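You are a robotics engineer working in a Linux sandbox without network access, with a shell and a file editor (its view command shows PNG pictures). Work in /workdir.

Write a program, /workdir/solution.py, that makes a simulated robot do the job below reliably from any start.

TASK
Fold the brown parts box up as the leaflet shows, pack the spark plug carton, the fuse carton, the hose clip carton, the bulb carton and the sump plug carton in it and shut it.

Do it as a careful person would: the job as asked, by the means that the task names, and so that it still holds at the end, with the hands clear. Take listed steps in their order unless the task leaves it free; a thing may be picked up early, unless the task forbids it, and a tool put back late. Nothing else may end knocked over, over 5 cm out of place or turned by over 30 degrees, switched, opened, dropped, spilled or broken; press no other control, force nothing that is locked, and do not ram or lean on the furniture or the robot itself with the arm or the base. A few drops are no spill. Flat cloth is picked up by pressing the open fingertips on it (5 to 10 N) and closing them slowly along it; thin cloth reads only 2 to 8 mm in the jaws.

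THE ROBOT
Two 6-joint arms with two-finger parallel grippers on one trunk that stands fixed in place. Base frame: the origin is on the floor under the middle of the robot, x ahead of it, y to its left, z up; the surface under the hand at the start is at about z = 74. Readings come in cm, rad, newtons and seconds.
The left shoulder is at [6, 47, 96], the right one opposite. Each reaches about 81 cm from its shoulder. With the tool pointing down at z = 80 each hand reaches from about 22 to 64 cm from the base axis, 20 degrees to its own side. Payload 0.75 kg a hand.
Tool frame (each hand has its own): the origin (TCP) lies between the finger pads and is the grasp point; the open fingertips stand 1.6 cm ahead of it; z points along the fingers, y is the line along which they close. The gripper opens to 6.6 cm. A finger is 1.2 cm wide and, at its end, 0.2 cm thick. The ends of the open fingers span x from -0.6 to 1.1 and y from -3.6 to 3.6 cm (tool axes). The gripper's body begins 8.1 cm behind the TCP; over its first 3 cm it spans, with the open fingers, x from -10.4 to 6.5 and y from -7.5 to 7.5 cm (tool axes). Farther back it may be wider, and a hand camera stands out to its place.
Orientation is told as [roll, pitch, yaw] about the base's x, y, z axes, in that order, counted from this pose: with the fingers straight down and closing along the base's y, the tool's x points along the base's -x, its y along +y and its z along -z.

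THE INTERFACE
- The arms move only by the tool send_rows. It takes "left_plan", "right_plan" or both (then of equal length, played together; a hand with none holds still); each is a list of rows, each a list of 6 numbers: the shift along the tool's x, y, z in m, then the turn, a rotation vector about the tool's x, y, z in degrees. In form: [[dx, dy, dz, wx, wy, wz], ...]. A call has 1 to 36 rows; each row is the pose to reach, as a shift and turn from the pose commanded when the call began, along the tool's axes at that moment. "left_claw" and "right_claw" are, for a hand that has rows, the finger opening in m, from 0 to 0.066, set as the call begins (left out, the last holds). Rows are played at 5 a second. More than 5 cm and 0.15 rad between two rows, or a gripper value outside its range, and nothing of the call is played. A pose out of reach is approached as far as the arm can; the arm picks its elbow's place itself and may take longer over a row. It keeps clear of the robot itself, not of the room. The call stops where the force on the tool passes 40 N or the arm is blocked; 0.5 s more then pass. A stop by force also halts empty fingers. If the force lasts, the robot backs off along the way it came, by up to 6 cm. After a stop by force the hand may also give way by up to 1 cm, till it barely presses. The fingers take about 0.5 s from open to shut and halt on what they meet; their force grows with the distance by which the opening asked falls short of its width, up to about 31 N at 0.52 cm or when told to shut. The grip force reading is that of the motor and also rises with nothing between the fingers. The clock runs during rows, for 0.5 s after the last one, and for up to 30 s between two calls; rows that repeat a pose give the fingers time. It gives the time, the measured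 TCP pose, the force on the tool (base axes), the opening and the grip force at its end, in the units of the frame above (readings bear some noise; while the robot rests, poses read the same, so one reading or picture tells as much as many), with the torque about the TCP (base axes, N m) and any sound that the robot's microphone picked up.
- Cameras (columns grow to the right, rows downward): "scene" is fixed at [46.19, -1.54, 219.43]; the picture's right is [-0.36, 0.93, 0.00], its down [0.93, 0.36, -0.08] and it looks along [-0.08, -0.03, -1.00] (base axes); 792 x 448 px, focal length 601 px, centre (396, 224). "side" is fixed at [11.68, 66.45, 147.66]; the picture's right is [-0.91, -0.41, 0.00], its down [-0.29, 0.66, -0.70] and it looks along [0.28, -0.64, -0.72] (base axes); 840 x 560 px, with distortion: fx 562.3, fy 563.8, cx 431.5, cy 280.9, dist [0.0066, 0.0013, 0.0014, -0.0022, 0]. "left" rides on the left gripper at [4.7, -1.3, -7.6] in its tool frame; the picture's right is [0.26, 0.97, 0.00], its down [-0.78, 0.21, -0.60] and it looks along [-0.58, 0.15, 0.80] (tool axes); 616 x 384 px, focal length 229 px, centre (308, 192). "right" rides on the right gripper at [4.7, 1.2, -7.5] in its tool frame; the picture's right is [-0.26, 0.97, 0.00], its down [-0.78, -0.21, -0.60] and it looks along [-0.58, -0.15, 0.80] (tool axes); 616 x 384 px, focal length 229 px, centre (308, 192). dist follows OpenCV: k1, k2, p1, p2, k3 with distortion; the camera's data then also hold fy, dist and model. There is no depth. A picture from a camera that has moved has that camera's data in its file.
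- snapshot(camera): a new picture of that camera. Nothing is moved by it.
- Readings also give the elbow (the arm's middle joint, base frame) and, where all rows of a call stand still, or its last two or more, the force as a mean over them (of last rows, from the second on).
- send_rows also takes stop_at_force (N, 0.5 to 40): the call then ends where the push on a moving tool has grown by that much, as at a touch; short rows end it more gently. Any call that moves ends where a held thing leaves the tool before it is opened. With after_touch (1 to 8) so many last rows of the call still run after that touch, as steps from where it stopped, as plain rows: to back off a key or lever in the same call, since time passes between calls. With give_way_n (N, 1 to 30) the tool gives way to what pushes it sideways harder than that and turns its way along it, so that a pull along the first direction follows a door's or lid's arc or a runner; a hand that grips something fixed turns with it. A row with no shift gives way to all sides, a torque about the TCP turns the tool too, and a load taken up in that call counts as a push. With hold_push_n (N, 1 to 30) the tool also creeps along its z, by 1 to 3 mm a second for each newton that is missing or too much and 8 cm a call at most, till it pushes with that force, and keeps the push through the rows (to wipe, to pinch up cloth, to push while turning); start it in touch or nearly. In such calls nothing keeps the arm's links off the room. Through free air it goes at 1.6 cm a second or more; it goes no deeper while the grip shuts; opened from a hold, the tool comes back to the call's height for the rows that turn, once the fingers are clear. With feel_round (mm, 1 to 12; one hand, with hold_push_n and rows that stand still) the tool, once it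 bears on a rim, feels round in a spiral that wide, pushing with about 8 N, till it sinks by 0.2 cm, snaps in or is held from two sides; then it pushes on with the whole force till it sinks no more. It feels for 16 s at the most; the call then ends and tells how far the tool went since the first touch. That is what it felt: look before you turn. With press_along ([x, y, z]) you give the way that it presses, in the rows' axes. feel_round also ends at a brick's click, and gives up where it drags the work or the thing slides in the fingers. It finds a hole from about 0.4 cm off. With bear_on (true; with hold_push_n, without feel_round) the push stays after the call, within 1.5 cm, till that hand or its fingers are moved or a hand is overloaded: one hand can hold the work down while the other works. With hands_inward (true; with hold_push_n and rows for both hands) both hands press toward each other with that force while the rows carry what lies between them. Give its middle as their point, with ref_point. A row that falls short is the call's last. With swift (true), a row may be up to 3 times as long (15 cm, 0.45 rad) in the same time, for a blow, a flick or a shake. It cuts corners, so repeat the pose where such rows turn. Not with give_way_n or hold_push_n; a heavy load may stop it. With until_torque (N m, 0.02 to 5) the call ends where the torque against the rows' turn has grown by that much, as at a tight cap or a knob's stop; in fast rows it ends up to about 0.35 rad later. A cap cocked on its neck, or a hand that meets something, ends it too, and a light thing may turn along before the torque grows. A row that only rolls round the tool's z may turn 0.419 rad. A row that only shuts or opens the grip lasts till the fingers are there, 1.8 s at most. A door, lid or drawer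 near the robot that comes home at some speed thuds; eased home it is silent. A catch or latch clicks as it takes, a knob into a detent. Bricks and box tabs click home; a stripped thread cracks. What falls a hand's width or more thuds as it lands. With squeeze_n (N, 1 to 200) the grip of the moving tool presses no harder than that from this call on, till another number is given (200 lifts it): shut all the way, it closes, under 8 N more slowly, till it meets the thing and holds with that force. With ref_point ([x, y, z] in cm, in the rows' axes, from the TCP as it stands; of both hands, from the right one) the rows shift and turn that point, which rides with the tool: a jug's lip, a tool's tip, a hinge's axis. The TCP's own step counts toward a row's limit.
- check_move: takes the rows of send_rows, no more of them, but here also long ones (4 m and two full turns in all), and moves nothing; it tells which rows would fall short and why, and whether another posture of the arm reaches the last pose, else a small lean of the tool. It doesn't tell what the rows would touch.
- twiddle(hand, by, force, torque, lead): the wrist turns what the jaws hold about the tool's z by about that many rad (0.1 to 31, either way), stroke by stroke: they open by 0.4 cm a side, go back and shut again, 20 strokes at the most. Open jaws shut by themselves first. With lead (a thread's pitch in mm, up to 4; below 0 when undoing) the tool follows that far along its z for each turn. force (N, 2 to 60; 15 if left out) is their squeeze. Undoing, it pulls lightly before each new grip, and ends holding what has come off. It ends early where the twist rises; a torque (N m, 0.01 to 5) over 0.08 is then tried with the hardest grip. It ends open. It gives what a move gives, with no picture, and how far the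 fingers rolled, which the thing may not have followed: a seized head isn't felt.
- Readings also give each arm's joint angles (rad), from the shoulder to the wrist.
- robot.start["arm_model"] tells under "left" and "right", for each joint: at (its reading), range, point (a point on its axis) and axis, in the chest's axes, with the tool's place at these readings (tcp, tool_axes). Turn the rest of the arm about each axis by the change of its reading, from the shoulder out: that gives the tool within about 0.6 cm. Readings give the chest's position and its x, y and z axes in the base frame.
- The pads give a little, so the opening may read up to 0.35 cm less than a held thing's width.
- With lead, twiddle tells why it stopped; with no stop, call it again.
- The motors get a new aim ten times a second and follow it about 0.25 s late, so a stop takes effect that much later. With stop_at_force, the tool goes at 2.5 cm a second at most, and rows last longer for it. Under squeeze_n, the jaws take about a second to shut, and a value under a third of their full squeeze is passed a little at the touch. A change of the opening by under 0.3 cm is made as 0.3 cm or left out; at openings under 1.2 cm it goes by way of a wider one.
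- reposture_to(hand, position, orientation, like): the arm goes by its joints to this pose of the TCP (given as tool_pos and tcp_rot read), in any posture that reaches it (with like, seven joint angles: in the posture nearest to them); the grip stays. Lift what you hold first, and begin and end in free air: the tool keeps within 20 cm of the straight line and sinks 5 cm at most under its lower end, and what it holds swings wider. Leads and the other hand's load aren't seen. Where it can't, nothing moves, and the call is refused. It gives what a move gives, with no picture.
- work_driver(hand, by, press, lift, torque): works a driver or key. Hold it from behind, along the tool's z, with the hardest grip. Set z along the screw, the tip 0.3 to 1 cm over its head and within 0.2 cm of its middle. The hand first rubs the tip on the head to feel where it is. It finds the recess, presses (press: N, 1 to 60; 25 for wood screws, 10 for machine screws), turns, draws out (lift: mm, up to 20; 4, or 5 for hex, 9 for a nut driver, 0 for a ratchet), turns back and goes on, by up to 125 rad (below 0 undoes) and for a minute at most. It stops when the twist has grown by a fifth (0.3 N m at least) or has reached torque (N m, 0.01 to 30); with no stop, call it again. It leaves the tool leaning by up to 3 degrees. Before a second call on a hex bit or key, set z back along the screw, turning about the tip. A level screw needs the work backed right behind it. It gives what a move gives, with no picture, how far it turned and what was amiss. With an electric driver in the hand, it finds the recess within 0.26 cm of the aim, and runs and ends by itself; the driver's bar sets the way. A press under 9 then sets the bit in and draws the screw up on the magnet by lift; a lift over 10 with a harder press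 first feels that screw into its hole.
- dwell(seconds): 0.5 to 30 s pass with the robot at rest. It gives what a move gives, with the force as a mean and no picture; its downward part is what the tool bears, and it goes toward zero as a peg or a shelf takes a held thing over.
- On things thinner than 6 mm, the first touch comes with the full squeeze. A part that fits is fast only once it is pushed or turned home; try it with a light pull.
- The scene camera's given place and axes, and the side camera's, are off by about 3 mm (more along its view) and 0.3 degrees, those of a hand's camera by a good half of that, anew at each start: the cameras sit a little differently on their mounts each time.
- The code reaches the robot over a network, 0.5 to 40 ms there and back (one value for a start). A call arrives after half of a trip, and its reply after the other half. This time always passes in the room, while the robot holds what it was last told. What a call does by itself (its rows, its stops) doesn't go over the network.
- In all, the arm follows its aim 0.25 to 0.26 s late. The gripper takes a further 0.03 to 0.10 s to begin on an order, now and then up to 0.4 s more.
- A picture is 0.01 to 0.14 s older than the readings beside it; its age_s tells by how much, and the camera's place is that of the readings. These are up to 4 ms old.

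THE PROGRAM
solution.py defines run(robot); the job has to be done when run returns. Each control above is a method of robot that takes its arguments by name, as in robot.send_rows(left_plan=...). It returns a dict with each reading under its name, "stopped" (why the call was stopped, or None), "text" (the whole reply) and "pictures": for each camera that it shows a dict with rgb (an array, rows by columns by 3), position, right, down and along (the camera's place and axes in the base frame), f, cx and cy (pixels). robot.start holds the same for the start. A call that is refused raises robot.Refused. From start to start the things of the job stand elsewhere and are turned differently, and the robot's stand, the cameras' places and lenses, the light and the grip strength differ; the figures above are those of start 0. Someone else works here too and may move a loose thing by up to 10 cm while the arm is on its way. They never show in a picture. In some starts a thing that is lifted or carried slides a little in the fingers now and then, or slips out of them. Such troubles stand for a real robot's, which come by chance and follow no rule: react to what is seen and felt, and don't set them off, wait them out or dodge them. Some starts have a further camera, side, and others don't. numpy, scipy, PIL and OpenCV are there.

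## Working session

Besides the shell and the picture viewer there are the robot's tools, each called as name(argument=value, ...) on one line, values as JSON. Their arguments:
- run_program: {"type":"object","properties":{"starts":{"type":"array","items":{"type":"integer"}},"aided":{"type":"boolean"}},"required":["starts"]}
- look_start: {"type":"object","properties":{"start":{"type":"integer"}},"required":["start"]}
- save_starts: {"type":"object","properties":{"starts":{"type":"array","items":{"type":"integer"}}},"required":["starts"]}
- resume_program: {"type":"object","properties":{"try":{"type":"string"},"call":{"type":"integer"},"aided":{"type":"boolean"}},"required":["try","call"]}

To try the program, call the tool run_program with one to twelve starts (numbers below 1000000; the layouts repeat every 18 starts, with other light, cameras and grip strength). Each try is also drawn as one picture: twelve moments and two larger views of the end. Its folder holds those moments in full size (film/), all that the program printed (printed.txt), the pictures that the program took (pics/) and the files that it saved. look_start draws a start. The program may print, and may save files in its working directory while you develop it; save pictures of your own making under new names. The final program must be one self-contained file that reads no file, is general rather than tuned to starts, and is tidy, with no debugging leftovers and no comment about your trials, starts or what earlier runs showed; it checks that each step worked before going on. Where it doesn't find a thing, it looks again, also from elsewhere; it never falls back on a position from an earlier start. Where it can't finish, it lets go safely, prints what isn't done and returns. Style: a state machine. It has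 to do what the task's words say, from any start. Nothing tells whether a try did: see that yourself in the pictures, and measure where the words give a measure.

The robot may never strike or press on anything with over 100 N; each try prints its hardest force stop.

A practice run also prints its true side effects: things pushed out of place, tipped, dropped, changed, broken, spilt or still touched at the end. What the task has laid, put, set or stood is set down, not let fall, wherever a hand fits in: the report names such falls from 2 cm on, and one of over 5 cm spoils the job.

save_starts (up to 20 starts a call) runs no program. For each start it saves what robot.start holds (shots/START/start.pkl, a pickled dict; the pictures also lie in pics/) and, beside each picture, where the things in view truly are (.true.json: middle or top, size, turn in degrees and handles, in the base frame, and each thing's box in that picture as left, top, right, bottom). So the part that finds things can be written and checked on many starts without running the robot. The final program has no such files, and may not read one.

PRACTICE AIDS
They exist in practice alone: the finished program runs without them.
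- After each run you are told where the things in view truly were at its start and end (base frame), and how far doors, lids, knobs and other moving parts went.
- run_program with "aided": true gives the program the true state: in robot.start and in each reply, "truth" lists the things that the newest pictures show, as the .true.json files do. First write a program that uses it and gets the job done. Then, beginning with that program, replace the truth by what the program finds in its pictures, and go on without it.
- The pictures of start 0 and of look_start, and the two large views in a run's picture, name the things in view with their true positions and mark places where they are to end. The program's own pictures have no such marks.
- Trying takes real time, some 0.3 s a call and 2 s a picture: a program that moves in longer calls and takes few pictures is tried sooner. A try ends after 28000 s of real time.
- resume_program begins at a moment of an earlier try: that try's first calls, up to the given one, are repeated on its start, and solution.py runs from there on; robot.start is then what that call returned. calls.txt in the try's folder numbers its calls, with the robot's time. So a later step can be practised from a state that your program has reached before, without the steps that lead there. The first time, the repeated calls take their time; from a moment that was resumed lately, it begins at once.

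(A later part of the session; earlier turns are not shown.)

run_program(starts=[112,220,107,215,233,218], aided=true)

```text
start 112: the program ran to its end; ended at 296 s after 199 calls; force stops 0; side effects: kit box is still touched; picture: runs/097_start112/film.png
truly, at the start (base frame, cm): brown parts box middle [35.8, 2.8, 74.1], turned 173.0 degrees; spark plug carton middle [38.2, 27.9, 75.1], turned 137.0 degrees; brown parts box inside top [35.8, 2.7, 74.3], turned 173.0 degrees; fuse carton middle [26.9, 43.8, 75.0], turned -16.0 degrees; hose clip carton middle [61.6, 23.2, 75.2], turned -3.0 degrees; bulb carton middle [24.4, -45.3, 75.1], turned -106.0 degrees; sump plug carton middle [42.6, -40.3, 75.1], turned -117.0 degrees; brown parts box front wall middle [37.1, 12.8, 74.1], turned to -0.0 degrees (shut 90.0, open 0.0); brown parts box wall top middle [37.5, 15.8, 74.1], turned to -0.0 degrees (shut 90.0, open 0.0); brown parts box inner wall middle [37.9, 18.7, 74.1], turned to -0.0 degrees (shut 90.0, open 0.0); brown parts box right front ear middle [24.4, 14.4, 74.1], turned to -0.0 degrees (shut 90.0, open 0.0); brown parts box right side middle [23.1, 4.5, 74.1], turned to 0.0 degrees (shut 90.0, open 0.0); brown parts box left front ear middle [49.8, 11.1, 74.1], turned to -0.0 degrees (shut 90.0, open 0.0); brown parts box lid middle [33.3, -16.6, 74.1], turned to 0.0 degrees (shut 90.0, open 0.0); brown parts box back wall middle [34.5, -7.2, 74.1], turned to -0.0 degrees (shut 90.0, open 0.0); brown parts box right lid wing middle [21.6, -15.4, 74.1], turned to 0.0 degrees (shut 90.0, open 0.0)
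truly, at the end (base frame, cm): brown parts box middle [34.7, -0.9, 74.1], turned 178.0 degrees; spark plug carton middle [38.2, 27.9, 75.1], turned 137.0 degrees; brown parts box inside top [34.7, -1.0, 74.3], turned 178.0 degrees; fuse carton middle [26.9, 43.8, 75.0], turned -16.0 degrees; hose clip carton middle [61.6, 23.2, 75.2], turned -3.0 degrees; bulb carton middle [24.4, -45.3, 75.1], turned -106.0 degrees; sump plug carton middle [42.6, -40.3, 75.1], turned -117.0 degrees; brown parts box front wall middle [35.2, 9.2, 74.2], turned to 0.1 degrees (shut 90.0, open 0.0); brown parts box back wall middle [34.3, -10.4, 75.7], turned to 36.2 degrees (shut 90.0, open 0.0); brown parts box lid flap middle [33.7, -24.3, 88.1], turned to 2.2 degrees (shut 90.0, open 0.0); brown parts box wall top middle [35.3, 12.2, 74.2], turned to -0.2 degrees (shut 90.0, open 0.0); brown parts box left side middle [47.5, -1.4, 74.2], turned to 0.1 degrees (shut 90.0, open 0.0); brown parts box right side middle [21.9, -0.3, 74.2], turned to 0.2 degrees (shut 90.0, open 0.0); brown parts box inner wall middle [35.4, 15.1, 74.2], turned to 0.2 degrees (shut 90.0, open 0.0); brown parts box left front ear middle [47.9, 8.6, 74.2], turned to 0.0 degrees (shut 90.0, open 0.0); brown parts box right front ear middle [22.4, 9.7, 74.2], turned to 0.1 degrees (shut 90.0, open 0.0)
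truly, parts that move: brown parts box front wall turns from 90 (shut) to 0 (open) degrees: -0 at the start, -0 to 0.1 on the way, 0.1 at the end; brown parts box wall top turns from 90 (shut) to 0 (open) degrees: -0 at the start, -0.2 to -0 on the way, -0.2 at the end; brown parts box inner wall turns from 90 (shut) to 0 (open) degrees: -0 at the start, -0 to 0.3 on the way, 0.2 at the end; brown parts box right front ear turns from 90 (shut) to 0 (open) degrees: -0 at the start, -0 to 0.1 on the way, 0.1 at the end; brown parts box right side turns from 90 (shut) to 0 (open) degrees: 0 at the start, 0 to 0.2 on the way, 0.2 at the end; brown parts box left front ear turns from 90 (shut) to 0 (open) degrees: -0 at the start, -0 to 0.1 on the way, 0 at the end; brown parts box lid turns from 90 (shut) to 0 (open) degrees: 0 at the start, 0 to 20.7 on the way, 6.1 at the end; brown parts box back wall turns from 90 (shut) to 0 (open) degrees: -0 at the start, -0.1 to 84.3 on the way, 36.2 at the end

start 220: the program ran to its end; ended at 288 s after 185 calls; force stops 0; side effects: kit box is still touched; picture: runs/097_start220/film.png
truly, at the start (base frame, cm): brown parts box middle [35.8, 2.8, 74.1], turned 173.0 degrees; spark plug carton middle [38.2, 27.9, 75.1], turned 137.0 degrees; brown parts box inside top [35.8, 2.7, 74.3], turned 173.0 degrees; fuse carton middle [26.9, 43.8, 75.0], turned -16.0 degrees; hose clip carton middle [61.6, 23.2, 75.2], turned -3.0 degrees; bulb carton middle [24.4, -45.3, 75.1], turned -106.0 degrees; sump plug carton middle [42.6, -40.3, 75.1], turned -117.0 degrees; brown parts box back wall middle [34.5, -7.2, 74.1], turned to -0.0 degrees (shut 90.0, open 0.0); brown parts box lid middle [33.3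, -16.6, 74.1], turned to 0.0 degrees (shut 90.0, open 0.0); brown parts box right lid wing middle [21.6, -15.4, 74.1], turned to 0.0 degrees (shut 90.0, open 0.0); brown parts box right back ear middle [21.8, -5.4, 74.1], turned to 0.0 degrees (shut 90.0, open 0.0); brown parts box inner wall middle [37.9, 18.7, 74.1], turned to -0.0 degrees (shut 90.0, open 0.0); brown parts box left lid wing middle [44.8, -18.5, 74.1], turned to 0.0 degrees (shut 90.0, open 0.0); brown parts box lid flap middle [32.1, -25.7, 74.1], turned to 0.0 degrees (shut 90.0, open 0.0); brown parts box wall top middle [37.5, 15.8, 74.1], turned to -0.0 degrees (shut 90.0, open 0.0); brown parts box left back ear middle [47.2, -8.7, 74.1], turned to 0.0 degrees (shut 90.0, open 0.0)
truly, at the end (base frame, cm): brown parts box middle [34.9, -0.8, 74.1], turned 177.0 degrees; spark plug carton middle [38.2, 27.9, 75.1], turned 137.0 degrees; brown parts box inside top [34.9, -1.0, 74.3], turned 177.0 degrees; fuse carton middle [26.9, 43.8, 75.0], turned -16.0 degrees; hose clip carton middle [61.6, 23.2, 75.2], turned -3.0 degrees; bulb carton middle [24.4, -45.3, 75.1], turned -106.0 degrees; sump plug carton middle [42.6, -40.3, 75.1], turned -117.0 degrees; brown parts box front wall middle [35.5, 9.3, 74.2], turned to 0.0 degrees (shut 90.0, open 0.0); brown parts box back wall middle [34.3, -10.2, 75.9], turned to 40.4 degrees (shut 90.0, open 0.0); brown parts box wall top middle [35.6, 12.2, 74.2], turned to -0.2 degrees (shut 90.0, open 0.0); brown parts box left side middle [47.7, -1.6, 74.2], turned to 0.1 degrees (shut 90.0, open 0.0); brown parts box lid flap middle [33.5, -24.7, 87.7], turned to 2.1 degrees (shut 90.0, open 0.0); brown parts box right side middle [22.1, 0.0, 74.2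], turned to 0.4 degrees (shut 90.0, open 0.0); brown parts box inner wall middle [35.8, 15.2, 74.2], turned to 0.1 degrees (shut 90.0, open 0.0); brown parts box left front ear middle [48.2, 8.4, 74.2], turned to 0.1 degrees (shut 90.0, open 0.0); brown parts box right front ear middle [22.7, 9.9, 74.2], turned to 0.0 degrees (shut 90.0, open 0.0)
truly, parts that move: brown parts box back wall turns from 90 (shut) to 0 (open) degrees: -0 at the start, -0.1 to 92.3 on the way, 40.4 at the end; brown parts box lid turns from 90 (shut) to 0 (open) degrees: 0 at the start, -1.8 to 14.7 on the way, -1.7 at the end; brown parts box right lid wing turns from 90 (shut) to 0 (open) degrees: 0 at the start, 0 to 155.3 on the way, 92.5 at the end; brown parts box right back ear turns from 90 (shut) to 0 (open) degrees: 0 at the start, 0 to 0.3 on the way, 0.3 at the end; brown parts box inner wall turns from 90 (shut) to 0 (open) degrees: -0 at the start, -0 to 0.2 on the way, 0.1 at the end; brown parts box left lid wing turns from 90 (shut) to 0 (open) degrees: 0 at the start, 0 to 155.9 on the way, 90.5 at the end; brown parts box lid flap turns from 90 (shut) to 0 (open) degrees: 0 at the start, -20.1 to 45.3 on the way, 2.1 at the end; brown parts box wall top turns from 90 (shut) to 0 (open) degrees: -0 at the start, -0.2 to -0 on the way, -0.2 at the end

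start 107: the program ran to its end; ended at 348 s after 211 calls; force stops 0; side effects: none; picture: runs/097_start107/film.png
truly, at the start (base frame, cm): brown parts box middle [40.2, -10.6, 74.1], turned -15.0 degrees; spark plug carton middle [26.4, 24.5, 75.1], turned -52.0 degrees; brown parts box inside top [40.2, -10.5, 74.3], turned -15.0 degrees; fuse carton middle [37.0, 37.9, 75.0], turned -91.0 degrees; hose clip carton middle [50.4, 33.4, 75.2], turned 43.0 degrees; bulb carton middle [24.9, -32.1, 75.1], turned 50.0 degrees; sump plug carton middle [47.7, -42.2, 75.1], turned 120.0 degrees; brown parts box left lid wing middle [34.2, 11.7, 74.1], turned to 0.0 degrees (shut 90.0, open 0.0); brown parts box left back ear middle [30.5, 2.4, 74.1], turned to 0.0 degrees (shut 90.0, open 0.0); brown parts box lid middle [45.4, 8.3, 74.1], turned to 0.0 degrees (shut 90.0, open 0.0); brown parts box lid flap middle [47.9, 17.1, 74.1], turned to 0.0 degrees (shut 90.0, open 0.0); brown parts box left side middle [27.8, -7.2, 74.1], turned to 0.0 degrees (shut 90.0, open 0.0); brown parts box left front ear middle [25.2, -16.8, 74.1], turned to -0.0 degrees (shut 90.0, open 0.0); brown parts box front wall middle [37.5, -20.3, 74.1], turned to -0.0 degrees (shut 90.0, open 0.0); brown parts box back wall middle [42.9, -0.9, 74.1], turned to -0.0 degrees (shut 90.0, open 0.0); brown parts box wall top middle [36.7, -23.2, 74.1], turned to -0.0 degrees (shut 90.0, open 0.0)
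truly, at the end (base frame, cm): brown parts box middle [40.7, -3.4, 74.1], turned -2.0 degrees; spark plug carton middle [43.7, 41.9, 75.1], turned -51.0 degrees; brown parts box inside top [40.7, -3.2, 74.3], turned -2.0 degrees; fuse carton middle [37.0, 37.9, 75.0], turned -91.0 degrees; hose clip carton middle [51.7, 35.6, 75.2], turned 43.0 degrees; bulb carton middle [24.9, -32.1, 75.1], turned 50.0 degrees; sump plug carton middle [47.7, -42.2, 75.1], turned 120.0 degrees; brown parts box right side middle [50.7, -3.8, 76.8], turned to 93.4 degrees (shut 90.0, open 0.0); brown parts box back wall middle [41.1, 6.7, 74.2], turned to 0.1 degrees (shut 90.0, open 0.0); brown parts box right front ear middle [52.1, -13.3, 76.9], turned to -37.3 degrees (shut 90.0, open 0.0); brown parts box left side middle [30.6, -3.0, 76.8], turned to 91.1 degrees (shut 90.0, open 0.0); brown parts box right back ear middle [52.9, 5.5, 76.9], turned to -37.3 degrees (shut 90.0, open 0.0); brown parts box left back ear middle [29.6, 6.7, 76.8], turned to -29.3 degrees (shut 90.0, open 0.0); brown parts box front wall middle [40.3, -13.5, 74.2], turned to 0.0 degrees (shut 90.0, open 0.0); brown parts box wall top middle [40.2, -16.4, 74.2], turned to -0.1 degrees (shut 90.0, open 0.0); brown parts box lid middle [41.5, 16.2, 74.2], turned to -0.1 degrees (shut 90.0, open 0.0)
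truly, parts that move: brown parts box left lid wing turns from 90 (shut) to 0 (open) degrees: 0 at the start, 0 to 0.2 on the way, 0.2 at the end; brown parts box left back ear turns from 90 (shut) to 0 (open) degrees: 0 at the start, -56.7 to 0.1 on the way, -29.3 at the end; brown parts box lid turns from 90 (shut) to 0 (open) degrees: 0 at the start, -0.2 to 0.1 on the way, -0.1 at the end; brown parts box lid flap turns from 90 (shut) to 0 (open) degrees: 0 at the start, 0 to 0.2 on the way, 0.2 at the end; brown parts box left side turns from 90 (shut) to 0 (open) degrees: 0 at the start, 0 to 154.3 on the way, 91.1 at the end; brown parts box left front ear turns from 90 (shut) to 0 (open) degrees: -0 at the start, -56.6 to 52.6 on the way, -28.6 at the end; brown parts box front wall turns from 90 (shut) to 0 (open) degrees: -0 at the start, -0 to 0.2 on the way, 0 at the end; brown parts box back wall turns from 90 (shut) to 0 (open) degrees: -0 at the start, -0 to 0.2 on the way, 0.1 at the end

start 215: the program ran to its end; ended at 367 s after 222 calls; force stops 0; side effects: none; picture: runs/097_start215/film.png
truly, at the start (base frame, cm): brown parts box middle [40.2, -10.6, 74.1], turned -15.0 degrees; spark plug carton middle [26.4, 24.5, 75.1], turned -52.0 degrees; brown parts box inside top [40.2, -10.5, 74.3], turned -15.0 degrees; fuse carton middle [37.0, 37.9, 75.0], turned -91.0 degrees; hose clip carton middle [50.4, 33.4, 75.2], turned 43.0 degrees; bulb carton middle [24.9, -32.1, 75.1], turned 50.0 degrees; sump plug carton middle [47.7, -42.2, 75.1], turned 120.0 degrees; brown parts box left lid wing middle [34.2, 11.7, 74.1], turned to 0.0 degrees (shut 90.0, open 0.0); brown parts box left back ear middle [30.5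, 2.4, 74.1], turned to 0.0 degrees (shut 90.0, open 0.0); brown parts box lid middle [45.4, 8.3, 74.1], turned to 0.0 degrees (shut 90.0, open 0.0); brown parts box lid flap middle [47.9, 17.1, 74.1], turned to 0.0 degrees (shut 90.0, open 0.0); brown parts box back wall middle [42.9, -0.9, 74.1], turned to -0.0 degrees (shut 90.0, open 0.0); brown parts box left side middle [27.8, -7.2, 74.1], turned to 0.0 degrees (shut 90.0, open 0.0); brown parts box left front ear middle [25.2, -16.8, 74.1], turned to -0.0 degrees (shut 90.0, open 0.0); brown parts box right lid wing middle [56.8, 5.5, 74.1], turned to 0.0 degrees (shut 90.0, open 0.0); brown parts box front wall middle [37.5, -20.3, 74.1], turned to -0.0 degrees (shut 90.0, open 0.0)
truly, at the end (base frame, cm): brown parts box middle [40.7, -3.1, 74.2], turned -2.0 degrees; spark plug carton middle [43.2, 40.0, 75.1], turned -89.0 degrees; brown parts box inside top [40.8, -2.9, 74.3], turned -2.0 degrees; fuse carton middle [37.0, 37.9, 75.0], turned -91.0 degrees; hose clip carton middle [51.2, 33.9, 75.2], turned 0.0 degrees; bulb carton middle [24.9, -32.1, 75.1], turned 50.0 degrees; sump plug carton middle [47.7, -42.2, 75.1], turned 120.0 degrees; brown parts box right side middle [50.7, -3.5, 76.8], turned to 94.1 degrees (shut 90.0, open 0.0); brown parts box right front ear middle [52.2, -12.9, 76.9], turned to -39.9 degrees (shut 90.0, open 0.0); brown parts box back wall middle [41.1, 7.0, 74.2], turned to -0.0 degrees (shut 90.0, open 0.0); brown parts box left side middle [30.7, -2.8, 76.8], turned to 91.2 degrees (shut 90.0, open 0.0); brown parts box left back ear middle [29.6, 6.9, 76.8], turned to -29.5 degrees (shut 90.0, open 0.0); brown parts box right back ear middle [52.9, 5.8, 76.9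], turned to -39.9 degrees (shut 90.0, open 0.0); brown parts box front wall middle [40.4, -13.2, 74.2], turned to 0.1 degrees (shut 90.0, open 0.0); brown parts box wall top middle [40.3, -16.2, 74.2], turned to -0.2 degrees (shut 90.0, open 0.0); brown parts box left front ear middle [28.9, -12.3, 76.8], turned to -29.1 degrees (shut 90.0, open 0.0)
truly, parts that move: brown parts box left lid wing turns from 90 (shut) to 0 (open) degrees: 0 at the start, 0 to 0.5 on the way, 0.5 at the end; brown parts box left back ear turns from 90 (shut) to 0 (open) degrees: 0 at the start, -57.4 to 0.1 on the way, -29.5 at the end; brown parts box lid turns from 90 (shut) to 0 (open) degrees: 0 at the start, -0.2 to 0 on the way, -0 at the end; brown parts box lid flap turns from 90 (shut) to 0 (open) degrees: 0 at the start, 0 to 0.1 on the way, 0.1 at the end; brown parts box back wall turns from 90 (shut) to 0 (open) degrees: -0 at the start, -0 to 0.2 on the way, -0 at the end; brown parts box left side turns from 90 (shut) to 0 (open) degrees: 0 at the start, 0 to 154.5 on the way, 91.2 at the end; brown parts box left front ear turns from 90 (shut) to 0 (open) degrees: -0 at the start, -57.4 to 53.8 on the way, -29.1 at the end; brown parts box right lid wing turns from 90 (shut) to 0 (open) degrees: 0 at the start, 0 to 0.1 on the way, 0.1 at the end

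start 233: the program ran to its end; ended at 397 s after 265 calls; force stops 0; side effects: kit box is still touched; picture: runs/097_start233/film.png
truly, at the start (base frame, cm): brown parts box middle [40.2, -10.6, 74.1], turned -15.0 degrees; spark plug carton middle [26.4, 24.5, 75.1], turned -52.0 degrees; brown parts box inside top [40.2, -10.5, 74.3], turned -15.0 degrees; fuse carton middle [37.0, 37.9, 75.0], turned -91.0 degrees; hose clip carton middle [50.4, 33.4, 75.2], turned 43.0 degrees; bulb carton middle [24.9, -32.1, 75.1], turned 50.0 degrees; sump plug carton middle [47.7, -42.2, 75.1], turned 120.0 degrees; brown parts box left side middle [27.8, -7.2, 74.1], turned to 0.0 degrees (shut 90.0, open 0.0); brown parts box left front ear middle [25.2, -16.8, 74.1], turned to -0.0 degrees (shut 90.0, open 0.0); brown parts box front wall middle [37.5, -20.3, 74.1], turned to -0.0 degrees (shut 90.0, open 0.0); brown parts box wall top middle [36.7, -23.2, 74.1], turned to -0.0 degrees (shut 90.0, open 0.0); brown parts box left lid wing middle [34.2, 11.7, 74.1], turned to 0.0 degrees (shut 90.0, open 0.0); brown parts box inner wall middle [35.9, -26.0, 74.1], turned to -0.0 degrees (shut 90.0, open 0.0); brown parts box left back ear middle [30.5, 2.4, 74.1], turned to 0.0 degrees (shut 90.0, open 0.0); brown parts box back wall middle [42.9, -0.9, 74.1], turned to -0.0 degrees (shut 90.0, open 0.0); brown parts box right side middle [52.5, -14.0, 74.1], turned to 0.0 degrees (shut 90.0, open 0.0)
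truly, at the end (base frame, cm): brown parts box middle [36.0, -1.8, 74.1], turned 1.0 degrees; spark plug carton middle [27.7, 37.9, 75.1], turned -91.0 degrees; brown parts box inside top [36.0, -1.6, 74.3], turned 1.0 degrees; fuse carton middle [35.8, 43.8, 75.0], turned 0.0 degrees; hose clip carton middle [50.0, 33.6, 75.2], turned 0.0 degrees; bulb carton middle [24.9, -32.1, 75.1], turned 50.0 degrees; sump plug carton middle [47.7, -42.2, 75.1], turned 120.0 degrees; brown parts box front wall middle [36.1, -11.9, 74.2], turned to 0.1 degrees (shut 90.0, open 0.0); brown parts box back wall middle [35.8, 7.7, 75.8], turned to 38.4 degrees (shut 90.0, open 0.0); brown parts box wall top middle [36.1, -14.9, 74.2], turned to -0.1 degrees (shut 90.0, open 0.0); brown parts box right side middle [48.8, -1.6, 74.2], turned to 0.1 degrees (shut 90.0, open 0.0); brown parts box left side middle [23.1, -1.9, 74.2], turned to 0.2 degrees (shut 90.0, open 0.0); brown parts box lid flap middle [35.7, 22.6, 87.1], turned to 2.1 degrees (shut 90.0, open 0.0); brown parts box inner wall middle [36.2, -17.8, 74.2], turned to 0.1 degrees (shut 90.0, open 0.0); brown parts box right front ear middle [48.9, -11.6, 74.2], turned to 0.1 degrees (shut 90.0, open 0.0); brown parts box left front ear middle [23.3, -11.9, 74.2], turned to 0.1 degrees (shut 90.0, open 0.0)
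truly, parts that move: brown parts box left side turns from 90 (shut) to 0 (open) degrees: 0 at the start, 0 to 0.2 on the way, 0.2 at the end; brown parts box left front ear turns from 90 (shut) to 0 (open) degrees: -0 at the start, -0 to 0.1 on the way, 0.1 at the end; brown parts box front wall turns from 90 (shut) to 0 (open) degrees: -0 at the start, -0 to 0.1 on the way, 0.1 at the end; brown parts box wall top turns from 90 (shut) to 0 (open) degrees: -0 at the start, -0.2 to -0 on the way, -0.1 at the end; brown parts box left lid wing turns from 90 (shut) to 0 (open) degrees: 0 at the start, 0 to 152.6 on the way, 91.1 at the end; brown parts box inner wall turns from 90 (shut) to 0 (open) degrees: -0 at the start, -0 to 0.2 on the way, 0.1 at the end; brown parts box left back ear turns from 90 (shut) to 0 (open) degrees: 0 at the start, 0 to 0.2 on the way, 0.2 at the end; brown parts box back wall turns from 90 (shut) to 0 (open) degrees: -0 at the start, -0.1 to 92 on the way, 38.4 at the end

start 218: the program ran to its end; ended at 315 s after 211 calls; force stops 0; side effects: kit box is still touched; picture: runs/097_start218/film.png
truly, at the start (base frame, cm): brown parts box middle [41.0, 2.0, 74.1], turned 172.0 degrees; spark plug carton middle [27.0, 41.8, 75.1], turned 19.0 degrees; brown parts box inside top [40.9, 1.8, 74.3], turned 172.0 degrees; fuse carton middle [42.8, 44.6, 75.0], turned 35.0 degrees; hose clip carton middle [54.2, 31.7, 75.2], turned 151.0 degrees; bulb carton middle [44.2, -41.0, 75.1], turned -85.0 degrees; sump plug carton middle [33.6, -35.9, 75.1], turned 161.0 degrees; brown parts box right back ear middle [26.9, -6.1, 74.1], turned to 0.0 degrees (shut 90.0, open 0.0); brown parts box right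 side middle [28.3, 3.8, 74.1], turned to 0.0 degrees (shut 90.0, open 0.0); brown parts box right lid wing middle [26.5, -16.1, 74.1], turned to 0.0 degrees (shut 90.0, open 0.0); brown parts box back wall middle [39.5, -8.0, 74.1], turned to -0.0 degrees (shut 90.0, open 0.0); brown parts box lid middle [38.2, -17.5, 74.1], turned to -0.0 degrees (shut 90.0, open 0.0); brown parts box right front ear middle [29.7, 13.7, 74.1], turned to -0.0 degrees (shut 90.0, open 0.0); brown parts box front wall middle [42.4, 11.9, 74.1], turned to -0.0 degrees (shut 90.0, open 0.0); brown parts box lid flap middle [36.8, -26.5, 74.1], turned to 0.0 degrees (shut 90.0, open 0.0); brown parts box inner wall middle [43.3, 17.8, 74.1], turned to -0.0 degrees (shut 90.0, open 0.0)
truly, at the end (base frame, cm): brown parts box middle [36.0, 1.7, 74.1], turned 176.0 degrees; spark plug carton middle [27.0, 41.8, 75.1], turned 19.0 degrees; brown parts box inside top [36.0, 1.5, 74.3], turned 176.0 degrees; fuse carton middle [42.8, 44.6, 75.0], turned 35.0 degrees; hose clip carton middle [54.2, 31.7, 75.2], turned 151.0 degrees; bulb carton middle [44.2, -41.0, 75.1], turned -85.0 degrees; sump plug carton middle [33.9, -44.1, 75.1], turned 180.0 degrees; brown parts box front wall middle [36.8, 11.7, 74.2], turned to 0.1 degrees (shut 90.0, open 0.0); brown parts box back wall middle [35.3, -7.8, 75.8], turned to 39.4 degrees (shut 90.0, open 0.0); brown parts box wall top middle [37.1, 14.7, 74.2], turned to -0.2 degrees (shut 90.0, open 0.0); brown parts box left side middle [48.8, 0.7, 74.2], turned to 0.1 degrees (shut 90.0, open 0.0); brown parts box lid flap middle [34.2, -22.3, 87.5], turned to 2.0 degrees (shut 90.0, open 0.0); brown parts box right side middle [23.3, 2.7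, 74.2], turned to 0.1 degrees (shut 90.0, open 0.0); brown parts box inner wall middle [37.3, 17.6, 74.2], turned to 0.1 degrees (shut 90.0, open 0.0); brown parts box left front ear middle [49.6, 10.6, 74.2], turned to 0.0 degrees (shut 90.0, open 0.0); brown parts box right front ear middle [24.1, 12.6, 74.2], turned to 0.0 degrees (shut 90.0, open 0.0)
truly, parts that move: brown parts box right back ear turns from 90 (shut) to 0 (open) degrees: 0 at the start, 0 to 0.1 on the way, 0.1 at the end; brown parts box right side turns from 90 (shut) to 0 (open) degrees: 0 at the start, 0 to 0.1 on the way, 0.1 at the end; brown parts box right lid wing turns from 90 (shut) to 0 (open) degrees: 0 at the start, 0 to 155.3 on the way, 92.7 at the end; brown parts box back wall turns from 90 (shut) to 0 (open) degrees: -0 at the start, -0.1 to 92.3 on the way, 39.4 at the end; brown parts box lid turns from 90 (shut) to 0 (open) degrees: -0 at the start, -2 to 14.2 on the way, -1 at the end; brown parts box right front ear turns from 90 (shut) to 0 (open) degrees: -0 at the start, -0 to -0 on the way, 0 at the end; brown parts box front wall turns from 90 (shut) to 0 (open) degrees: -0 at the start, -0 to 0.1 on the way, 0.1 at the end; brown parts box lid flap turns from 90 (shut) to 0 (open) degrees: 0 at the start, -19.4 to 41.5 on the way, 2 at the end
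```

```bash
cd /workdir; cp dev/sol.py solution.py; cat runs/097_start112/out.txt | cut -c1-200; grep -E "iron_wing" runs/097_start112/trace.txt | awk '{$2="";print}' | cut -c1-190; echo; sed -n 12,60p runs/097_start107/out.txt | cut -c1-220
```

```text
survey @0 t=0
       box [36.27  3.56] 173.1 err [0.47 0.76] 0.1
       left [-1.11 -0.9   0.92  1.67 -0.83  2.13] [0.11 0.09 0.06] [ 0.1  -0.07 -0.09]
       right [-1.15  0.38 -1.12  5.13 -0.8  -0.01] [ 0.04 -0.12  0.21] [-0.38 -0.1   0.05]
       spark plug [38.67 28.82 75.15] [9.  2.3 2.3] err [0.47 0.92 0.05] 5 tilt 0
       fuse [27.05 44.5  75.  ] [7.  2.8 2. ] err [0.15 0.7  0.  ] 3 tilt 0
       hose clip [62.06 24.26 75.2 ] [6.5 3.4 2.4] err [0.46 1.06 0.  ] -0 tilt 0
       bulb [ 25.22 -44.77  75.1 ] [6.  3.4 2.2] err [0.82 0.53 0.  ] -1 tilt 0
       sump plug [ 43.43 -39.62  75.1 ] [5.5 4.  2.2] err [0.83 0.68 0.  ] 4 tilt 0
back_wall @34 t=71
      look@35 box [36.26  3.56] 173.1 err [0.46 0.76] 0.1 
  drag_box @35 t=71
      look@40 box [36.26  3.56] 173.0 err [0.46 0.76] 0.0 
      look@48 box [35.35  0.7 ] 181.1 err [0.45 0.7 ] 0.1 
  hold_down['left', 15.5, 38] @48 t=96
      look@53 box [35.4   0.68] 181.1 err [0.5  0.68] 0.1 
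  start_panel['right', 48, 0.8] @56 t=105
      ground 0.09
      look@72 box [35.43  0.57] 181.1 err [0.53 0.67] 0.1 flap=21(20.9)
  hold_down['left', 0, 22] @74 t=128
      look@79 box [35.45  0.44] 181.2 err [0.55 0.74] 0.2 
  raise_back[np.float64(0.1)] @83 t=137
      look@98 box [35.48  0.32] 181.3 err [0.48 0.72] 0.3 back=42(39.9) lid=5(7.9)
wings @98 t=170
  hold_down['left', 0.5, 28] @98 t=170
      look@103 box [35.48  0.32] 181.3 err [0.48 0.72] 0.3 
  turn_wing[-1, 112] @106 t=178
      look@118 box [35.44  0.19] 180.7 err [0.54 0.69] 0.7 back=40(39.5) far wing=63(63.5)
   believed {'back': np.float64(40.3), 'lid': np.float64(6.4), 'flap': np.float64(3.6)}
  iron_wing[-1, 158] @118 t=198
   !! call 129 stopped: stopped in row 4 (right hand): the held thing left the tool; the commanded pose is now the measured one | clock: 210.7 left_tool_pos: [34.94, 0.04, 75.39] left_tcp_rot: [-0.468
      look@143 box [35.49  0.11] 180.8 err [0.49 0.71] 0.8 back=40(40.3) far wing=94(94.6)
  turn_wing[1, 112] @144 t=229
      look@156 box [35.5   0.07] 180.8 err [0.5  0.67] 0.8 back=39(38.0) near wing=62(62.9)
   believed {'back': np.float64(38.6), 'lid': np.float64(6.8), 'flap': np.float64(3.5)}
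old iron off 0.34397598115653616
      look@173 box [35.53  0.09] 180.9 err [0.53 0.69] 0.9 back=36(36.6) near wing=65(66.4)
  iron_wing[1, 158] @173 t=265
   !! call 184 stopped: stopped in row 3 (right hand): the held thing left the tool; the commanded pose is now the measured one | clock: 276.4 left_tool_pos: [35.03, -0.06, 75.39] left_tcp_rot: [-0.47
      look@198 box [35.23 -0.12] 177.9 err [0.53 0.78] -0.1 back=35(36.2) near wing=91(92.7)
ABORT enough
end @199 t=296 real 438 cpu 21
120  wings/iron_wing r rows 11 goal [-15.14 24.79 17.9 ] off [ 0.02 0.1 -0.02] F [-3.81 -0.76 -0.7 ] push [0. 0. 0.] gap 5.41 || [0.55 0.68] -1 39.5 ? 63.5
122  wings/iron_wing r rows 4 goal [-15.14 21.59 14.73] off [ 0.07 0.14 -0.08] F [3.21 1.06 1.2 ] push [0. 0. 0.] gap 5.41 || [0.55 0.68] -1 39.5 ? 63.5
124  wings/iron_wing r rows 5 goal [-15.14 19.1 12.27] off [ 0.04 -0.06 -0.06] F [3.51 0.86 0.7 ] push [0. 0. 0.] gap 5.41 || [0.55 0.68] -1 39.5 7.8 63.5
126  wings/iron_wing r rows 8 goal [-10.34 19.1 12.27] off [-0.08 0.01 -0.11] F [-4.4 -0.05 -1.3 ] push [1. 0. 0.] gap 5.41 || [0.55 0.68] -1 37.6 7.5 100.5
128  wings/iron_wing r rows 6 goal [-8.64 18.45 12.89] off [-0.24 0.2 -0.08] F [-5.61 -0.44 -1.9 ] push [1. 0. 0.] gap 4.4 || [0.55 0.68] -1 39.6 7.1 122.2
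130  wings/iron_wing r rows 7 goal [-6.54 18.89 12.47] off [-1.57 0.02 0.26] F [0.82 1.49 0.6 ] push [1. 0. 0.] gap 1.84 || [0.55 0.78] -1 40.9 6.2 149.9
132  wings/iron_wing l rows 2 goal [-0.29 -0.38 1.81] off [-0.09 0.06 0.14] F [ 2.36 -3.13 26. ] push [ 0. 0. -22.] gap 0.0 || [0.55 0.78] -1 40.5 6.5 152.5
132  wings/iron_wing r rows 2 goal [-6.54 18.89 12.47] off [-1.32 0.15 0.16] F [-6.4 -0.03 -1.3 ] push [1. 0. 0.] gap 1.84 || [0.55 0.78] -1 40.5 6.5 152.5
134  wings/iron_wing r rows 3 goal [-6.54 18.89 12.47] off [-0.44 0.34 -0.01] F [-6.59 0.78 -1.1 ] push [1. 0. 0.] gap 1.82 || [0.55 0.78] -1 39.7 6.3 157.9
138  wings/iron_wing r rows 7 goal [-13.44 18.89 12.47] off [ 0.04 -0.04 -0.15] F [2.51 0.97 0.3 ] push [0. 0. 0.] gap 2.06 || [0.45 0.78] -1 40.3 6.3 94.6
140  wings/iron_wing r rows 5 goal [-13.44 24.58 18.1 ] off [ 0.08 0.03 -0.13] F [-2.41 -0.47 0. ] push [0. 0. 0.] gap 2.06 || [0.45 0.78] -1 40.3 ? 94.6
158  wings/iron_wing_old r rows 13 goal [14.64 24.88 17.81] off [ 0.09 0.01 -0.15] F [-0.92 -1.49 0.1 ] push [0. 0. 0.] gap 4.42 || [0.51 0.67] -1 38.0 ? 62.9
160  wings/iron_wing_old r rows 4 goal [14.64 21.6 14.72] off [ 0.11 0.07 -0.11] F [0.92 1.79 0.4 ] push [0. 0. 0.] gap 4.42 || [0.51 0.67] -1 38.0 ? 62.9
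162  wings/iron_wing_old r rows 5 goal [14.64 19.06 12.32] off [-0.13 -0.01 -0.09] F [0.42 1.39 1.9 ] push [0. 0. 0.] gap 4.42 || [0.51 0.67] -1 38.0 7.6 62.9
164  wings/iron_wing_old r rows 8 goal [ 9.84 19.06 12.32] off [-0.01 -0.06 0.03] F [3.43 2.15 2.3 ] push [-1. 0. 0.] gap 4.44 || [0.51 0.67] -1 36.2 8.6 99.0
166  wings/iron_wing_old r rows 6 goal [ 8.14 18.77 12.6 ] off [ 0.32 -0.07 -0.15] F [4.81 0.94 1.2 ] push [-1. 0. 0.] gap 4.44 || [0.51 0.67] -1 38.5 9.1 121.8
168  wings/iron_wing_old r rows 5 goal [12.94 19.2 12.17] off [-0.11 0.02 -0.07] F [-2.01 -1.07 -0.9 ] push [0. 0. 0.] gap 4.42 || [0.51 0.67] -1 36.6 8.0 66.4
170  wings/iron_wing_old r rows 5 goal [12.94 25.02 17.66] off [-0.06 -0.08 -0.03] F [-1.01 -0.39 -0.4 ] push [0. 0. 0.] gap 4.42 || [0.51 0.67] -1 36.6 ? 66.4
175  wings/iron_wing r rows 1 goal [14.64 25.61 17.03] off [ 0.1 -0.11 -0.04] F [-1.81 -0.77 0.3 ] push [0. 0. 0.] gap 5.42 || [0.54 0.68] -1 36.6 ? 66.4
177  wings/iron_wing r rows 4 goal [14.64 22.29 14. ] off [ 0.03 0.11 -0.12] F [0.72 1.39 1.2 ] push [0. 0. 0.] gap 5.42 || [0.54 0.68] -1 36.6 ? 66.4
179  wings/iron_wing r rows 5 goal [14.64 19.7 11.65] off [ 0.01 -0.04 -0.07] F [1.43 2.28 1.2 ] push [0. 0. 0.] gap 5.42 || [0.54 0.68] -1 36.6 7.9 66.4
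181  wings/iron_wing r rows 8 goal [ 9.84 19.7 11.65] off [ 0.11 -0.09 0.01] F [4.34 2.74 1.7 ] push [-1. -0. 0.] gap 5.42 || [0.54 0.68] -1 34.9 9.2 98.8
183  wings/iron_wing r rows 6 goal [ 8.14 19.07 12.29] off [ 0.52 -0.21 -0.04] F [5.41 0.82 0.9 ] push [-1. -0. 0.] gap 4.44 || [0.54 0.68] -1 37.2 9.5 120.2
185  wings/iron_wing r rows 7 goal [ 6.04 19.49 11.86] off [ 1.89 -0.46 0.1 ] F [0.83 1.89 0.6 ] push [-1. -0. 0.] gap 1.84 || [0.54 0.78] 0 37.7 7.4 147.2
187  wings/iron_wing l rows 2 goal [-0.2 -0.48 1.81] off [-0.25 0.14 0.17] F [ 0.2 0.3 22.3] push [ 0. 0. -22.] gap 0.0 || [0.44 0.68] 0 38.2 6.6 147.1
187  wings/iron_wing r rows 2 goal [ 6.04 19.49 11.86] off [ 1.76 -0.44 0.04] F [5.91 0.31 0.3 ] push [-1. -0. 0.] gap 1.84 || [0.44 0.68] 0 38.2 6.6 147.1
189  wings/iron_wing r rows 4 goal [ 6.04 19.49 11.86] off [ 0.41 -0.18 -0.15] F [5.23 2.12 0.9 ] push [-1. -0. 0.] gap 1.92 || [0.44 0.78] 0 37.4 6.2 154.5
193  wings/iron_wing r rows 7 goal [12.94 19.49 11.86] off [ 0.05 -0.09 -0.01] F [-2.31 -0.97 -1.4 ] push [0. 0. 0.] gap 1.85 || [0.84 0.98] -3 36.2 6.1 93.7
195  wings/iron_wing r rows 5 goal [12.94 25.41 17.24] off [ 0.06 -0.16 0.09] F [-1.51 -0.38 -1.4 ] push [0. 0. 0.] gap 1.85 || [0.84 0.98] -3 36.2 ? 92.7

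    transfer['spark plug'] @34 t=71
      spot@37 moved 0.3 spark plug [26.66 24.5  75.15] [9.  2.3 2.3] err [ 0.26 -0.    0.05] 0 tilt 0
      set_down['spark plug'] @43 t=91
      spot@54 moved 0.2 spark plug [43.92 42.14 75.15] [9.  2.3 2.3] err [0.22 0.24 0.05] 1 tilt 0
  drag_box @54 t=102
      look@59 box [ 40.4  -10.47] 344.7 err [0.2  0.13] -0.3 
      look@67 box [40.89 -3.26] 358.4 err [0.19 0.24] 0.4 
  set_aside['hose clip'] @67 t=118
    transfer['hose clip'] @67 t=118
      spot@72 moved 0.1 hose clip [50.47 33.71 75.2 ] [6.5 3.4 2.4] err [0.07 0.31 0.  ] 0 tilt 0
   !! call 78 stopped: stopped in row 2 (left hand): the held thing left the tool; the commanded pose is now the measured one | clock: 136.7 left_tool_pos: [50.36, 33.67, 81.31] left_tcp_rot: [-0.023, 0.026, 0.754] left_
Could not fold the sides up: stopped in row 2 (left hand): the held thing left the tool; the commanded pose is now the measured one
come_clear @78 t=137
take_stock['SIDES'] @86 t=148
      look@87 box [40.89 -3.26] 358.4 err [0.19 0.24] 0.4 
       spark plug [43.85 42.28 75.15] [9.  2.3 2.3] err [0.15 0.38 0.05] 2 tilt 0
       fuse [37.08 38.1  75.  ] [7.  2.8 2. ] err [0.08 0.2  0.  ] -1 tilt 0
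       hose clip [50.35 33.46 75.2 ] [6.5 3.4 2.4] err [0.15 0.26 0.  ] 0 tilt 0
       bulb [ 25.21 -32.04  75.1 ] [6.  3.4 2.2] err [0.31 0.06 0.  ] -1 tilt 0
       sump plug [ 47.98 -42.08  75.1 ] [5.5 4.  2.2] err [0.28 0.12 0.  ] 2 tilt 0
      look@91 box [40.9  -3.19] 358.4 err [0.2  0.31] 0.4 near side=1(0.1) near front ear=-0(0.0) far side=0(0.1) far front ear=0(0.1)
sides @91 t=153
  set_aside['hose clip'] @91 t=153
    transfer['hose clip'] @91 t=153
      spot@96 moved 0.1 hose clip [50.28 33.55 75.2 ] [6.5 3.4 2.4] err [0.08 0.35 0.  ] 1 tilt 0
      set_down['hose clip'] @104 t=176
      spot@116 moved 0.3 hose clip [51.75 35.89 75.2 ] [6.5 3.4 2.4] err [0.05 0.29 0.  ] 0 tilt 0
  hold_down['left', 2.5] @116 t=189
      look@121 box [40.9  -3.25] 358.4 err [0.2  0.25] 0.4 
  raise_side[1] @126 t=203
    start_panel['right', 46, 0.9] @126 t=203
      ground 0.01
      look@143 box [40.86 -3.22] 357.4 err [0.16 0.18] 0.4 near front ear=23(23.1)
  crease_side[1, 150] @156 t=250
      look@167 box [40.91 -3.18] 357.4 err [0.21 0.22] 0.4 near side=92(91.2) near front ear=-28(-28.6)
  raise_side[-1] @168 t=275
    start_panel['right', 46, 0.9] @168 t=275
      ground 0.15
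      look@185 box [40.92 -3.12] 357.9 err [0.12 0.18] -0.1 far front ear=30(30.0)
  crease_side[-1, 150] @198 t=322
      look@209 box [40.88 -3.18] 357.7 err [0.18 0.22] -0.3 far side=93(93.4) far front ear=-38(-37.3) far back ear=-28(-37.3)
ABORT enough
end @211 t=348 real 450 cpu 21
```

```bash
cd /workdir; for s in 220 233 218; do echo == $s; grep -A40 "^wings" runs/097_start$s/out.txt | cut -c1-160| grep -E "look|believed|Could"; grep -E "iron_wing" runs/097_start$s/trace.txt | grep -v come_in | awk '{$2="";$3="";print}' | cut -c1-170 | grep -E "push \[ ?-?1\."; done; sed -n 12,60p runs/097_start215/out.txt | cut -c1-160
```

```text
== 220
      look@103 box [35.62  0.52] 181.2 err [0.52 0.62] 0.2 
      look@120 box [35.66  0.4 ] 180.9 err [0.46 0.7 ] -0.1 back=42(41.5) far wing=63(63.6)
   believed {'back': np.float64(41.8), 'lid': np.float64(-1.2), 'flap': np.float64(3.5)}
      look@145 box [35.71  0.36] 181.0 err [0.51 0.76] -0.0 back=42(41.7) far wing=91(90.5)
      look@159 box [35.74  0.26] 181.0 err [0.44 0.66] -0.0 back=41(40.1) near wing=62(62.7)
   believed {'back': np.float64(41.0), 'lid': np.float64(-1.2), 'flap': np.float64(3.0)}
      look@184 box [35.37 -0.02] 176.9 err [0.47 0.78] -0.1 back=40(40.4) near wing=91(92.5)
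128   r rows 8 goal [-10.34 19.9 11.51] off [-0.18 0.09 0.02] F [-4.4 -0.23 -1. ] push [1. 0. 0.] gap 5.41 || [0.47 0.69] 0 39.7 -0.5 99.3
130   r rows 6 goal [-8.64 19.31 12.2 ] off [-0.27 0.22 0. ] F [-6.62 -1.1 -2.2 ] push [1. 0. 0.] gap 4.4 || [0.47 0.69] 0 41.2 -0.4 121.8
132   r rows 7 goal [-6.54 19.71 11.73] off [-1.41 0.02 0.39] F [ 0.59 -0.61 0.7 ] push [1. 0. 0.] gap 2.05 || [0.47 0.69] -1 42.7 -1.8 148.2
134   r rows 2 goal [-6.54 19.71 11.73] off [-1.11 0.13 0.15] F [-5.99 0.99 -0.2 ] push [1. 0. 0.] gap 2.02 || [0.47 0.79] -1 41.8 -1.7 150.6
136   r rows 3 goal [-6.54 19.71 11.73] off [-0.35 0.29 -0.05] F [-5.71 -0.31 0.1 ] push [1. 0. 0.] gap 2.02 || [0.47 0.79] -1 41.0 -1.6 155.6
169   r rows 8 goal [ 9.84 20.06 11.33] off [ 0.11 -0.19 0.02] F [5.03 1.62 1.5 ] push [-1. -0. 0.] gap 5.37 || [0.45 0.65] 0 38.3 0.3 97.7
171   r rows 6 goal [ 8.14 19.48 12.02] off [ 0.44 -0.31 -0.03] F [5.01 0.72 0.5 ] push [-1. -0. 0.] gap 4.36 || [0.45 0.65] 0 40.3 0.6 117.9
173   r rows 7 goal [ 6.04 19.87 11.56] off [ 0.44 -0.4 -0.14] F [5.02 0.92 1.7 ] push [-1. -0. 0.] gap 2.0 || [0.45 0.75] 0 41.1 -1.3 154.6
== 233
      look@183 box [36.33 -1.82] 357.8 err [0.13 0.28] -0.2 
      look@200 box [36.28 -1.76] 358.2 err [0.18 0.24] 0.2 back=41(41.1) far wing=63(63.5)
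   believed {'back': np.float64(41.4), 'lid': np.float64(-1.2), 'flap': np.float64(3.6)}
      look@225 box [36.16 -1.71] 359.6 err [0.16 0.19] 0.6 back=41(41.7) far wing=89(89.6)
      look@239 box [36.19 -1.64] 359.5 err [0.19 0.26] 0.5 back=39(38.5) near wing=62(62.5)
   believed {'back': np.float64(38.8), 'lid': np.float64(-0.8), 'flap': np.float64(2.9)}
      look@264 box [36.12 -1.59] 360.9 err [0.12 0.21] -0.1 back=37(38.4) near wing=91(91.1)
208   l rows 8 goal [-10.34 19.98 11.42] off [-0.13 0.06 -0.08] F [-3.02 -0.51 -2.3 ] push [ 1. -0. 0.] gap 5.42 || [ 0.17 -0.24] -0 38.9 -0.3 100.4
210   l rows 6 goal [-8.64 19.4 12.11] off [-0.28 0.23 -0.11] F [-4.53 -0.76 -2. ] push [ 1. -0. 0.] gap 4.42 || [ 0.17 -0.24] -0 40.1 -0.5 120.5
212   l rows 7 goal [-6.54 19.79 11.65] off [-1.56 0.12 0.21] F [1.21 0.16 0.4 ] push [ 1. -0. 0.] gap 1.25 || [ 0.28 -0.15] 1 43.4 -1.2 157.4
214   l rows 1 goal [-6.54 19.79 11.65] off [-1.53 0.22 0.16] F [-5.29 0.46 -0.9 ] push [ 1. -0. 0.] gap 1.78 || [ 0.28 -0.15] 1 41.9 -1.2 142.3
216   l rows 4 goal [-6.54 19.79 11.65] off [-0.57 0.37 -0.05] F [-6.5 0. -1.7] push [ 1. -0. 0.] gap 1.87 || [ 0.28 -0.15] 1 40.9 -1.3 152.8
247   l rows 8 goal [ 9.84 20.43 10.89] off [0.21 0.02 0.06] F [2.72 2.68 2.7 ] push [-1. 0. 0.] gap 5.38 || [ 0.19 -0.27] -1 37.2 -0.1 95.9
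249   l rows 6 goal [ 8.14 19.88 11.6 ] off [ 0.6 -0.04 -0.12] F [5.41 0.86 0.8 ] push [-1. 0. 0.] gap 4.37 || [ 0.19 -0.27] -1 38.5 0.9 116.9
251   l rows 7 goal [ 6.04 20.25 11.13] off [ 1.99 -0.28 0.17] F [-0.09 1.1 1.3 ] push [-1. 0. 0.] gap 1.85 || [ 0.09 -0.27] -1 39.9 -1.8 143.2
253   l rows 1 goal [ 6.04 20.25 11.13] off [ 1.87 -0.28 0.1 ] F [6.32 2.85 2. ] push [-1. 0. 0.] gap 1.85 || [ 0.09 -0.27] -1 40.0 -1.8 144.2
255   l rows 4 goal [ 6.04 20.25 11.13] off [ 0.68 -0.16 -0.09] F [5.71 1.45 1.1 ] push [-1. 0. 0.] gap 1.82 || [ 0.09 -0.27] -1 39.0 -1.6 152.3
== 218
      look@132 box [36.19  2.46] 178.5 err [-0.01  0.36] 0.5 
      look@147 box [36.25  2.28] 178.2 err [0.05 0.38] 0.2 back=42(41.5) far wing=64(63.6)
   believed {'back': np.float64(42.1), 'lid': np.float64(-1.4), 'flap': np.float64(3.2)}
      look@172 box [36.23  2.22] 177.9 err [0.03 0.42] -0.1 back=42(41.9) far wing=93(93.4)
      look@185 box [36.25  2.17] 177.9 err [0.05 0.37] -0.1 back=41(40.0) near wing=62(62.5)
   believed {'back': np.float64(40.8), 'lid': np.float64(-0.9), 'flap': np.float64(2.6)}
      look@210 box [36.06  2.07] 175.7 err [0.06 0.37] -0.3 back=38(39.4) near wing=90(92.7)
155   r rows 8 goal [-10.34 19.86 11.55] off [-0.02 0.16 -0.16] F [-4.38 -0.64 -2. ] push [ 1. -0. 0.] gap 5.39 || [0.04 0.38] -0 39.5 -0.5 101.7
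157   r rows 6 goal [-8.64 19.28 12.23] off [-0.25 0.2 -0.17] F [-6.37 -1. -2.4 ] push [ 1. -0. 0.] gap 4.41 || [0.04 0.38] -0 41.6 -0.5 122.8
159   r rows 7 goal [-6.54 19.67 11.77] off [-1.61 0.25 0.22] F [0.19 0.41 0.8 ] push [ 1. -0. 0.] gap 1.86 || [0.04 0.38] -0 42.6 -2.0 147.4
161   r rows 2 goal [-6.54 19.67 11.77] off [-1.58 0.09 0.37] F [-4.64 1.15 -0.5 ] push [ 1. -0. 0.] gap 1.86 || [0.04 0.38] -0 43.3 -2.0 148.2
163   r rows 4 goal [-6.54 19.67 11.77] off [-0.5 0.37 -0.07] F [-4.91 0.15 -2.5 ] push [ 1. -0. 0.] gap 1.8 || [0.04 0.38] -0 41.5 -1.7 156.8
193   r rows 8 goal [ 9.84 20.05 11.34] off [-0.09 -0.02 0.05] F [3.64 1.83 1.7 ] push [-1. 0. 0.] gap 5.37 || [0.03 0.37] 0 38.5 0.3 98.8
195   r rows 6 goal [ 8.14 19.47 12.03] off [ 0.35 -0.17 -0.13] F [5.78 0.61 0.3 ] push [-1. 0. 0.] gap 4.35 || [0.03 0.37] 0 40.6 1.0 120.0
197   r rows 7 goal [ 6.04 19.86 11.56] off [ 1.08 -0.31 0.26] F [0.68 0.62 0.9 ] push [-1. 0. 0.] gap 1.88 || [-0.07 0.37] 0 41.6 -0.8 150.4
199   r rows 2 goal [ 6.04 19.86 11.56] off [ 1. -0.13 0.03] F [4.46 1.06 0. ] push [-1. 0. 0.] gap 2.15 || [-0.07 0.37] 0 40.1 -0.8 147.5
201   r rows 3 goal [ 6.04 19.86 11.56] off [ 0.46 -0.08 -0.14] F [4.29 0.26 1.3 ] push [-1. 0. 0.] gap 1.88 || [-0.07 0.37] 0 40.1 -1.0 154.7
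    transfer['spark plug'] @34 t=72
      spot@37 moved 0.4 spark plug [27.04 24.17 75.15] [9.  2.3 2.3] err [ 0.64 -0.33  0.05] 0 tilt 0
      set_down['spark plug'] @43 t=93
      spot@53 moved 0.2 spark plug [44.02 40.19 75.15] [9.  2.3 2.3] err [0.82 0.19 0.05] 0 tilt 0
  drag_box @53 t=104
      look@58 box [ 40.57 -10.67] 344.6 err [ 0.37 -0.07] -0.4 
      look@66 box [41.14 -3.09] 359.1 err [ 0.34 -0.09] 0.1 
  set_aside['hose clip'] @66 t=121
    transfer['hose clip'] @66 t=121
      spot@71 moved 0.2 hose clip [50.96 33.52 75.2 ] [6.5 3.4 2.4] err [0.56 0.12 0.  ] 0 tilt 0
      set_down['hose clip'] @77 t=141
      spot@90 moved 0.3 hose clip [51.74 34.09 75.2 ] [6.5 3.4 2.4] err [0.54 0.19 0.  ] -0 tilt 0
  hold_down['left', 2.5] @90 t=154
      look@95 box [41.14 -3.08] 359.1 err [ 0.34 -0.08] 0.1 
  raise_side[1] @101 t=170
    start_panel['right', 46, 0.9] @101 t=170
      ground 0.09
      look@118 box [41.08 -3.06] 357.9 err [ 0.38 -0.06] -0.1 near front ear=24(23.2)
    start_panel['right', 46, 0.9] @119 t=194
      ground 0.08
      look@136 box [41.08 -3.07] 357.8 err [ 0.38 -0.07] -0.2 near front ear=26(25.7)
  crease_side[1, 150] @149 t=242
      look@160 box [41.1 -3. ] 357.8 err [0.3 0. ] -0.2 near side=92(91.3) near front ear=-28(-29.2)
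  raise_side[-1] @161 t=269
    start_panel['right', 46, 0.9] @161 t=269
      ground 0.30
      look@178 box [41.08 -3.  ] 358.1 err [0.28 0.  ] 0.1 far front ear=32(32.2)
    start_panel['right', 46, 0.9] @179 t=293
      ground 0.30
      look@196 box [41.08 -3.  ] 358.2 err [ 0.28 -0.  ] 0.2 far front ear=34(33.9)
  crease_side[-1, 150] @209 t=341
      look@220 box [41.03 -3.06] 357.9 err [ 0.33 -0.06] -0.1 far side=94(94.1) far front ear=-40(-39.9) far back ear=-28(-39.9)
ABORT enough
end @222 t=367 real 472 cpu 19
```

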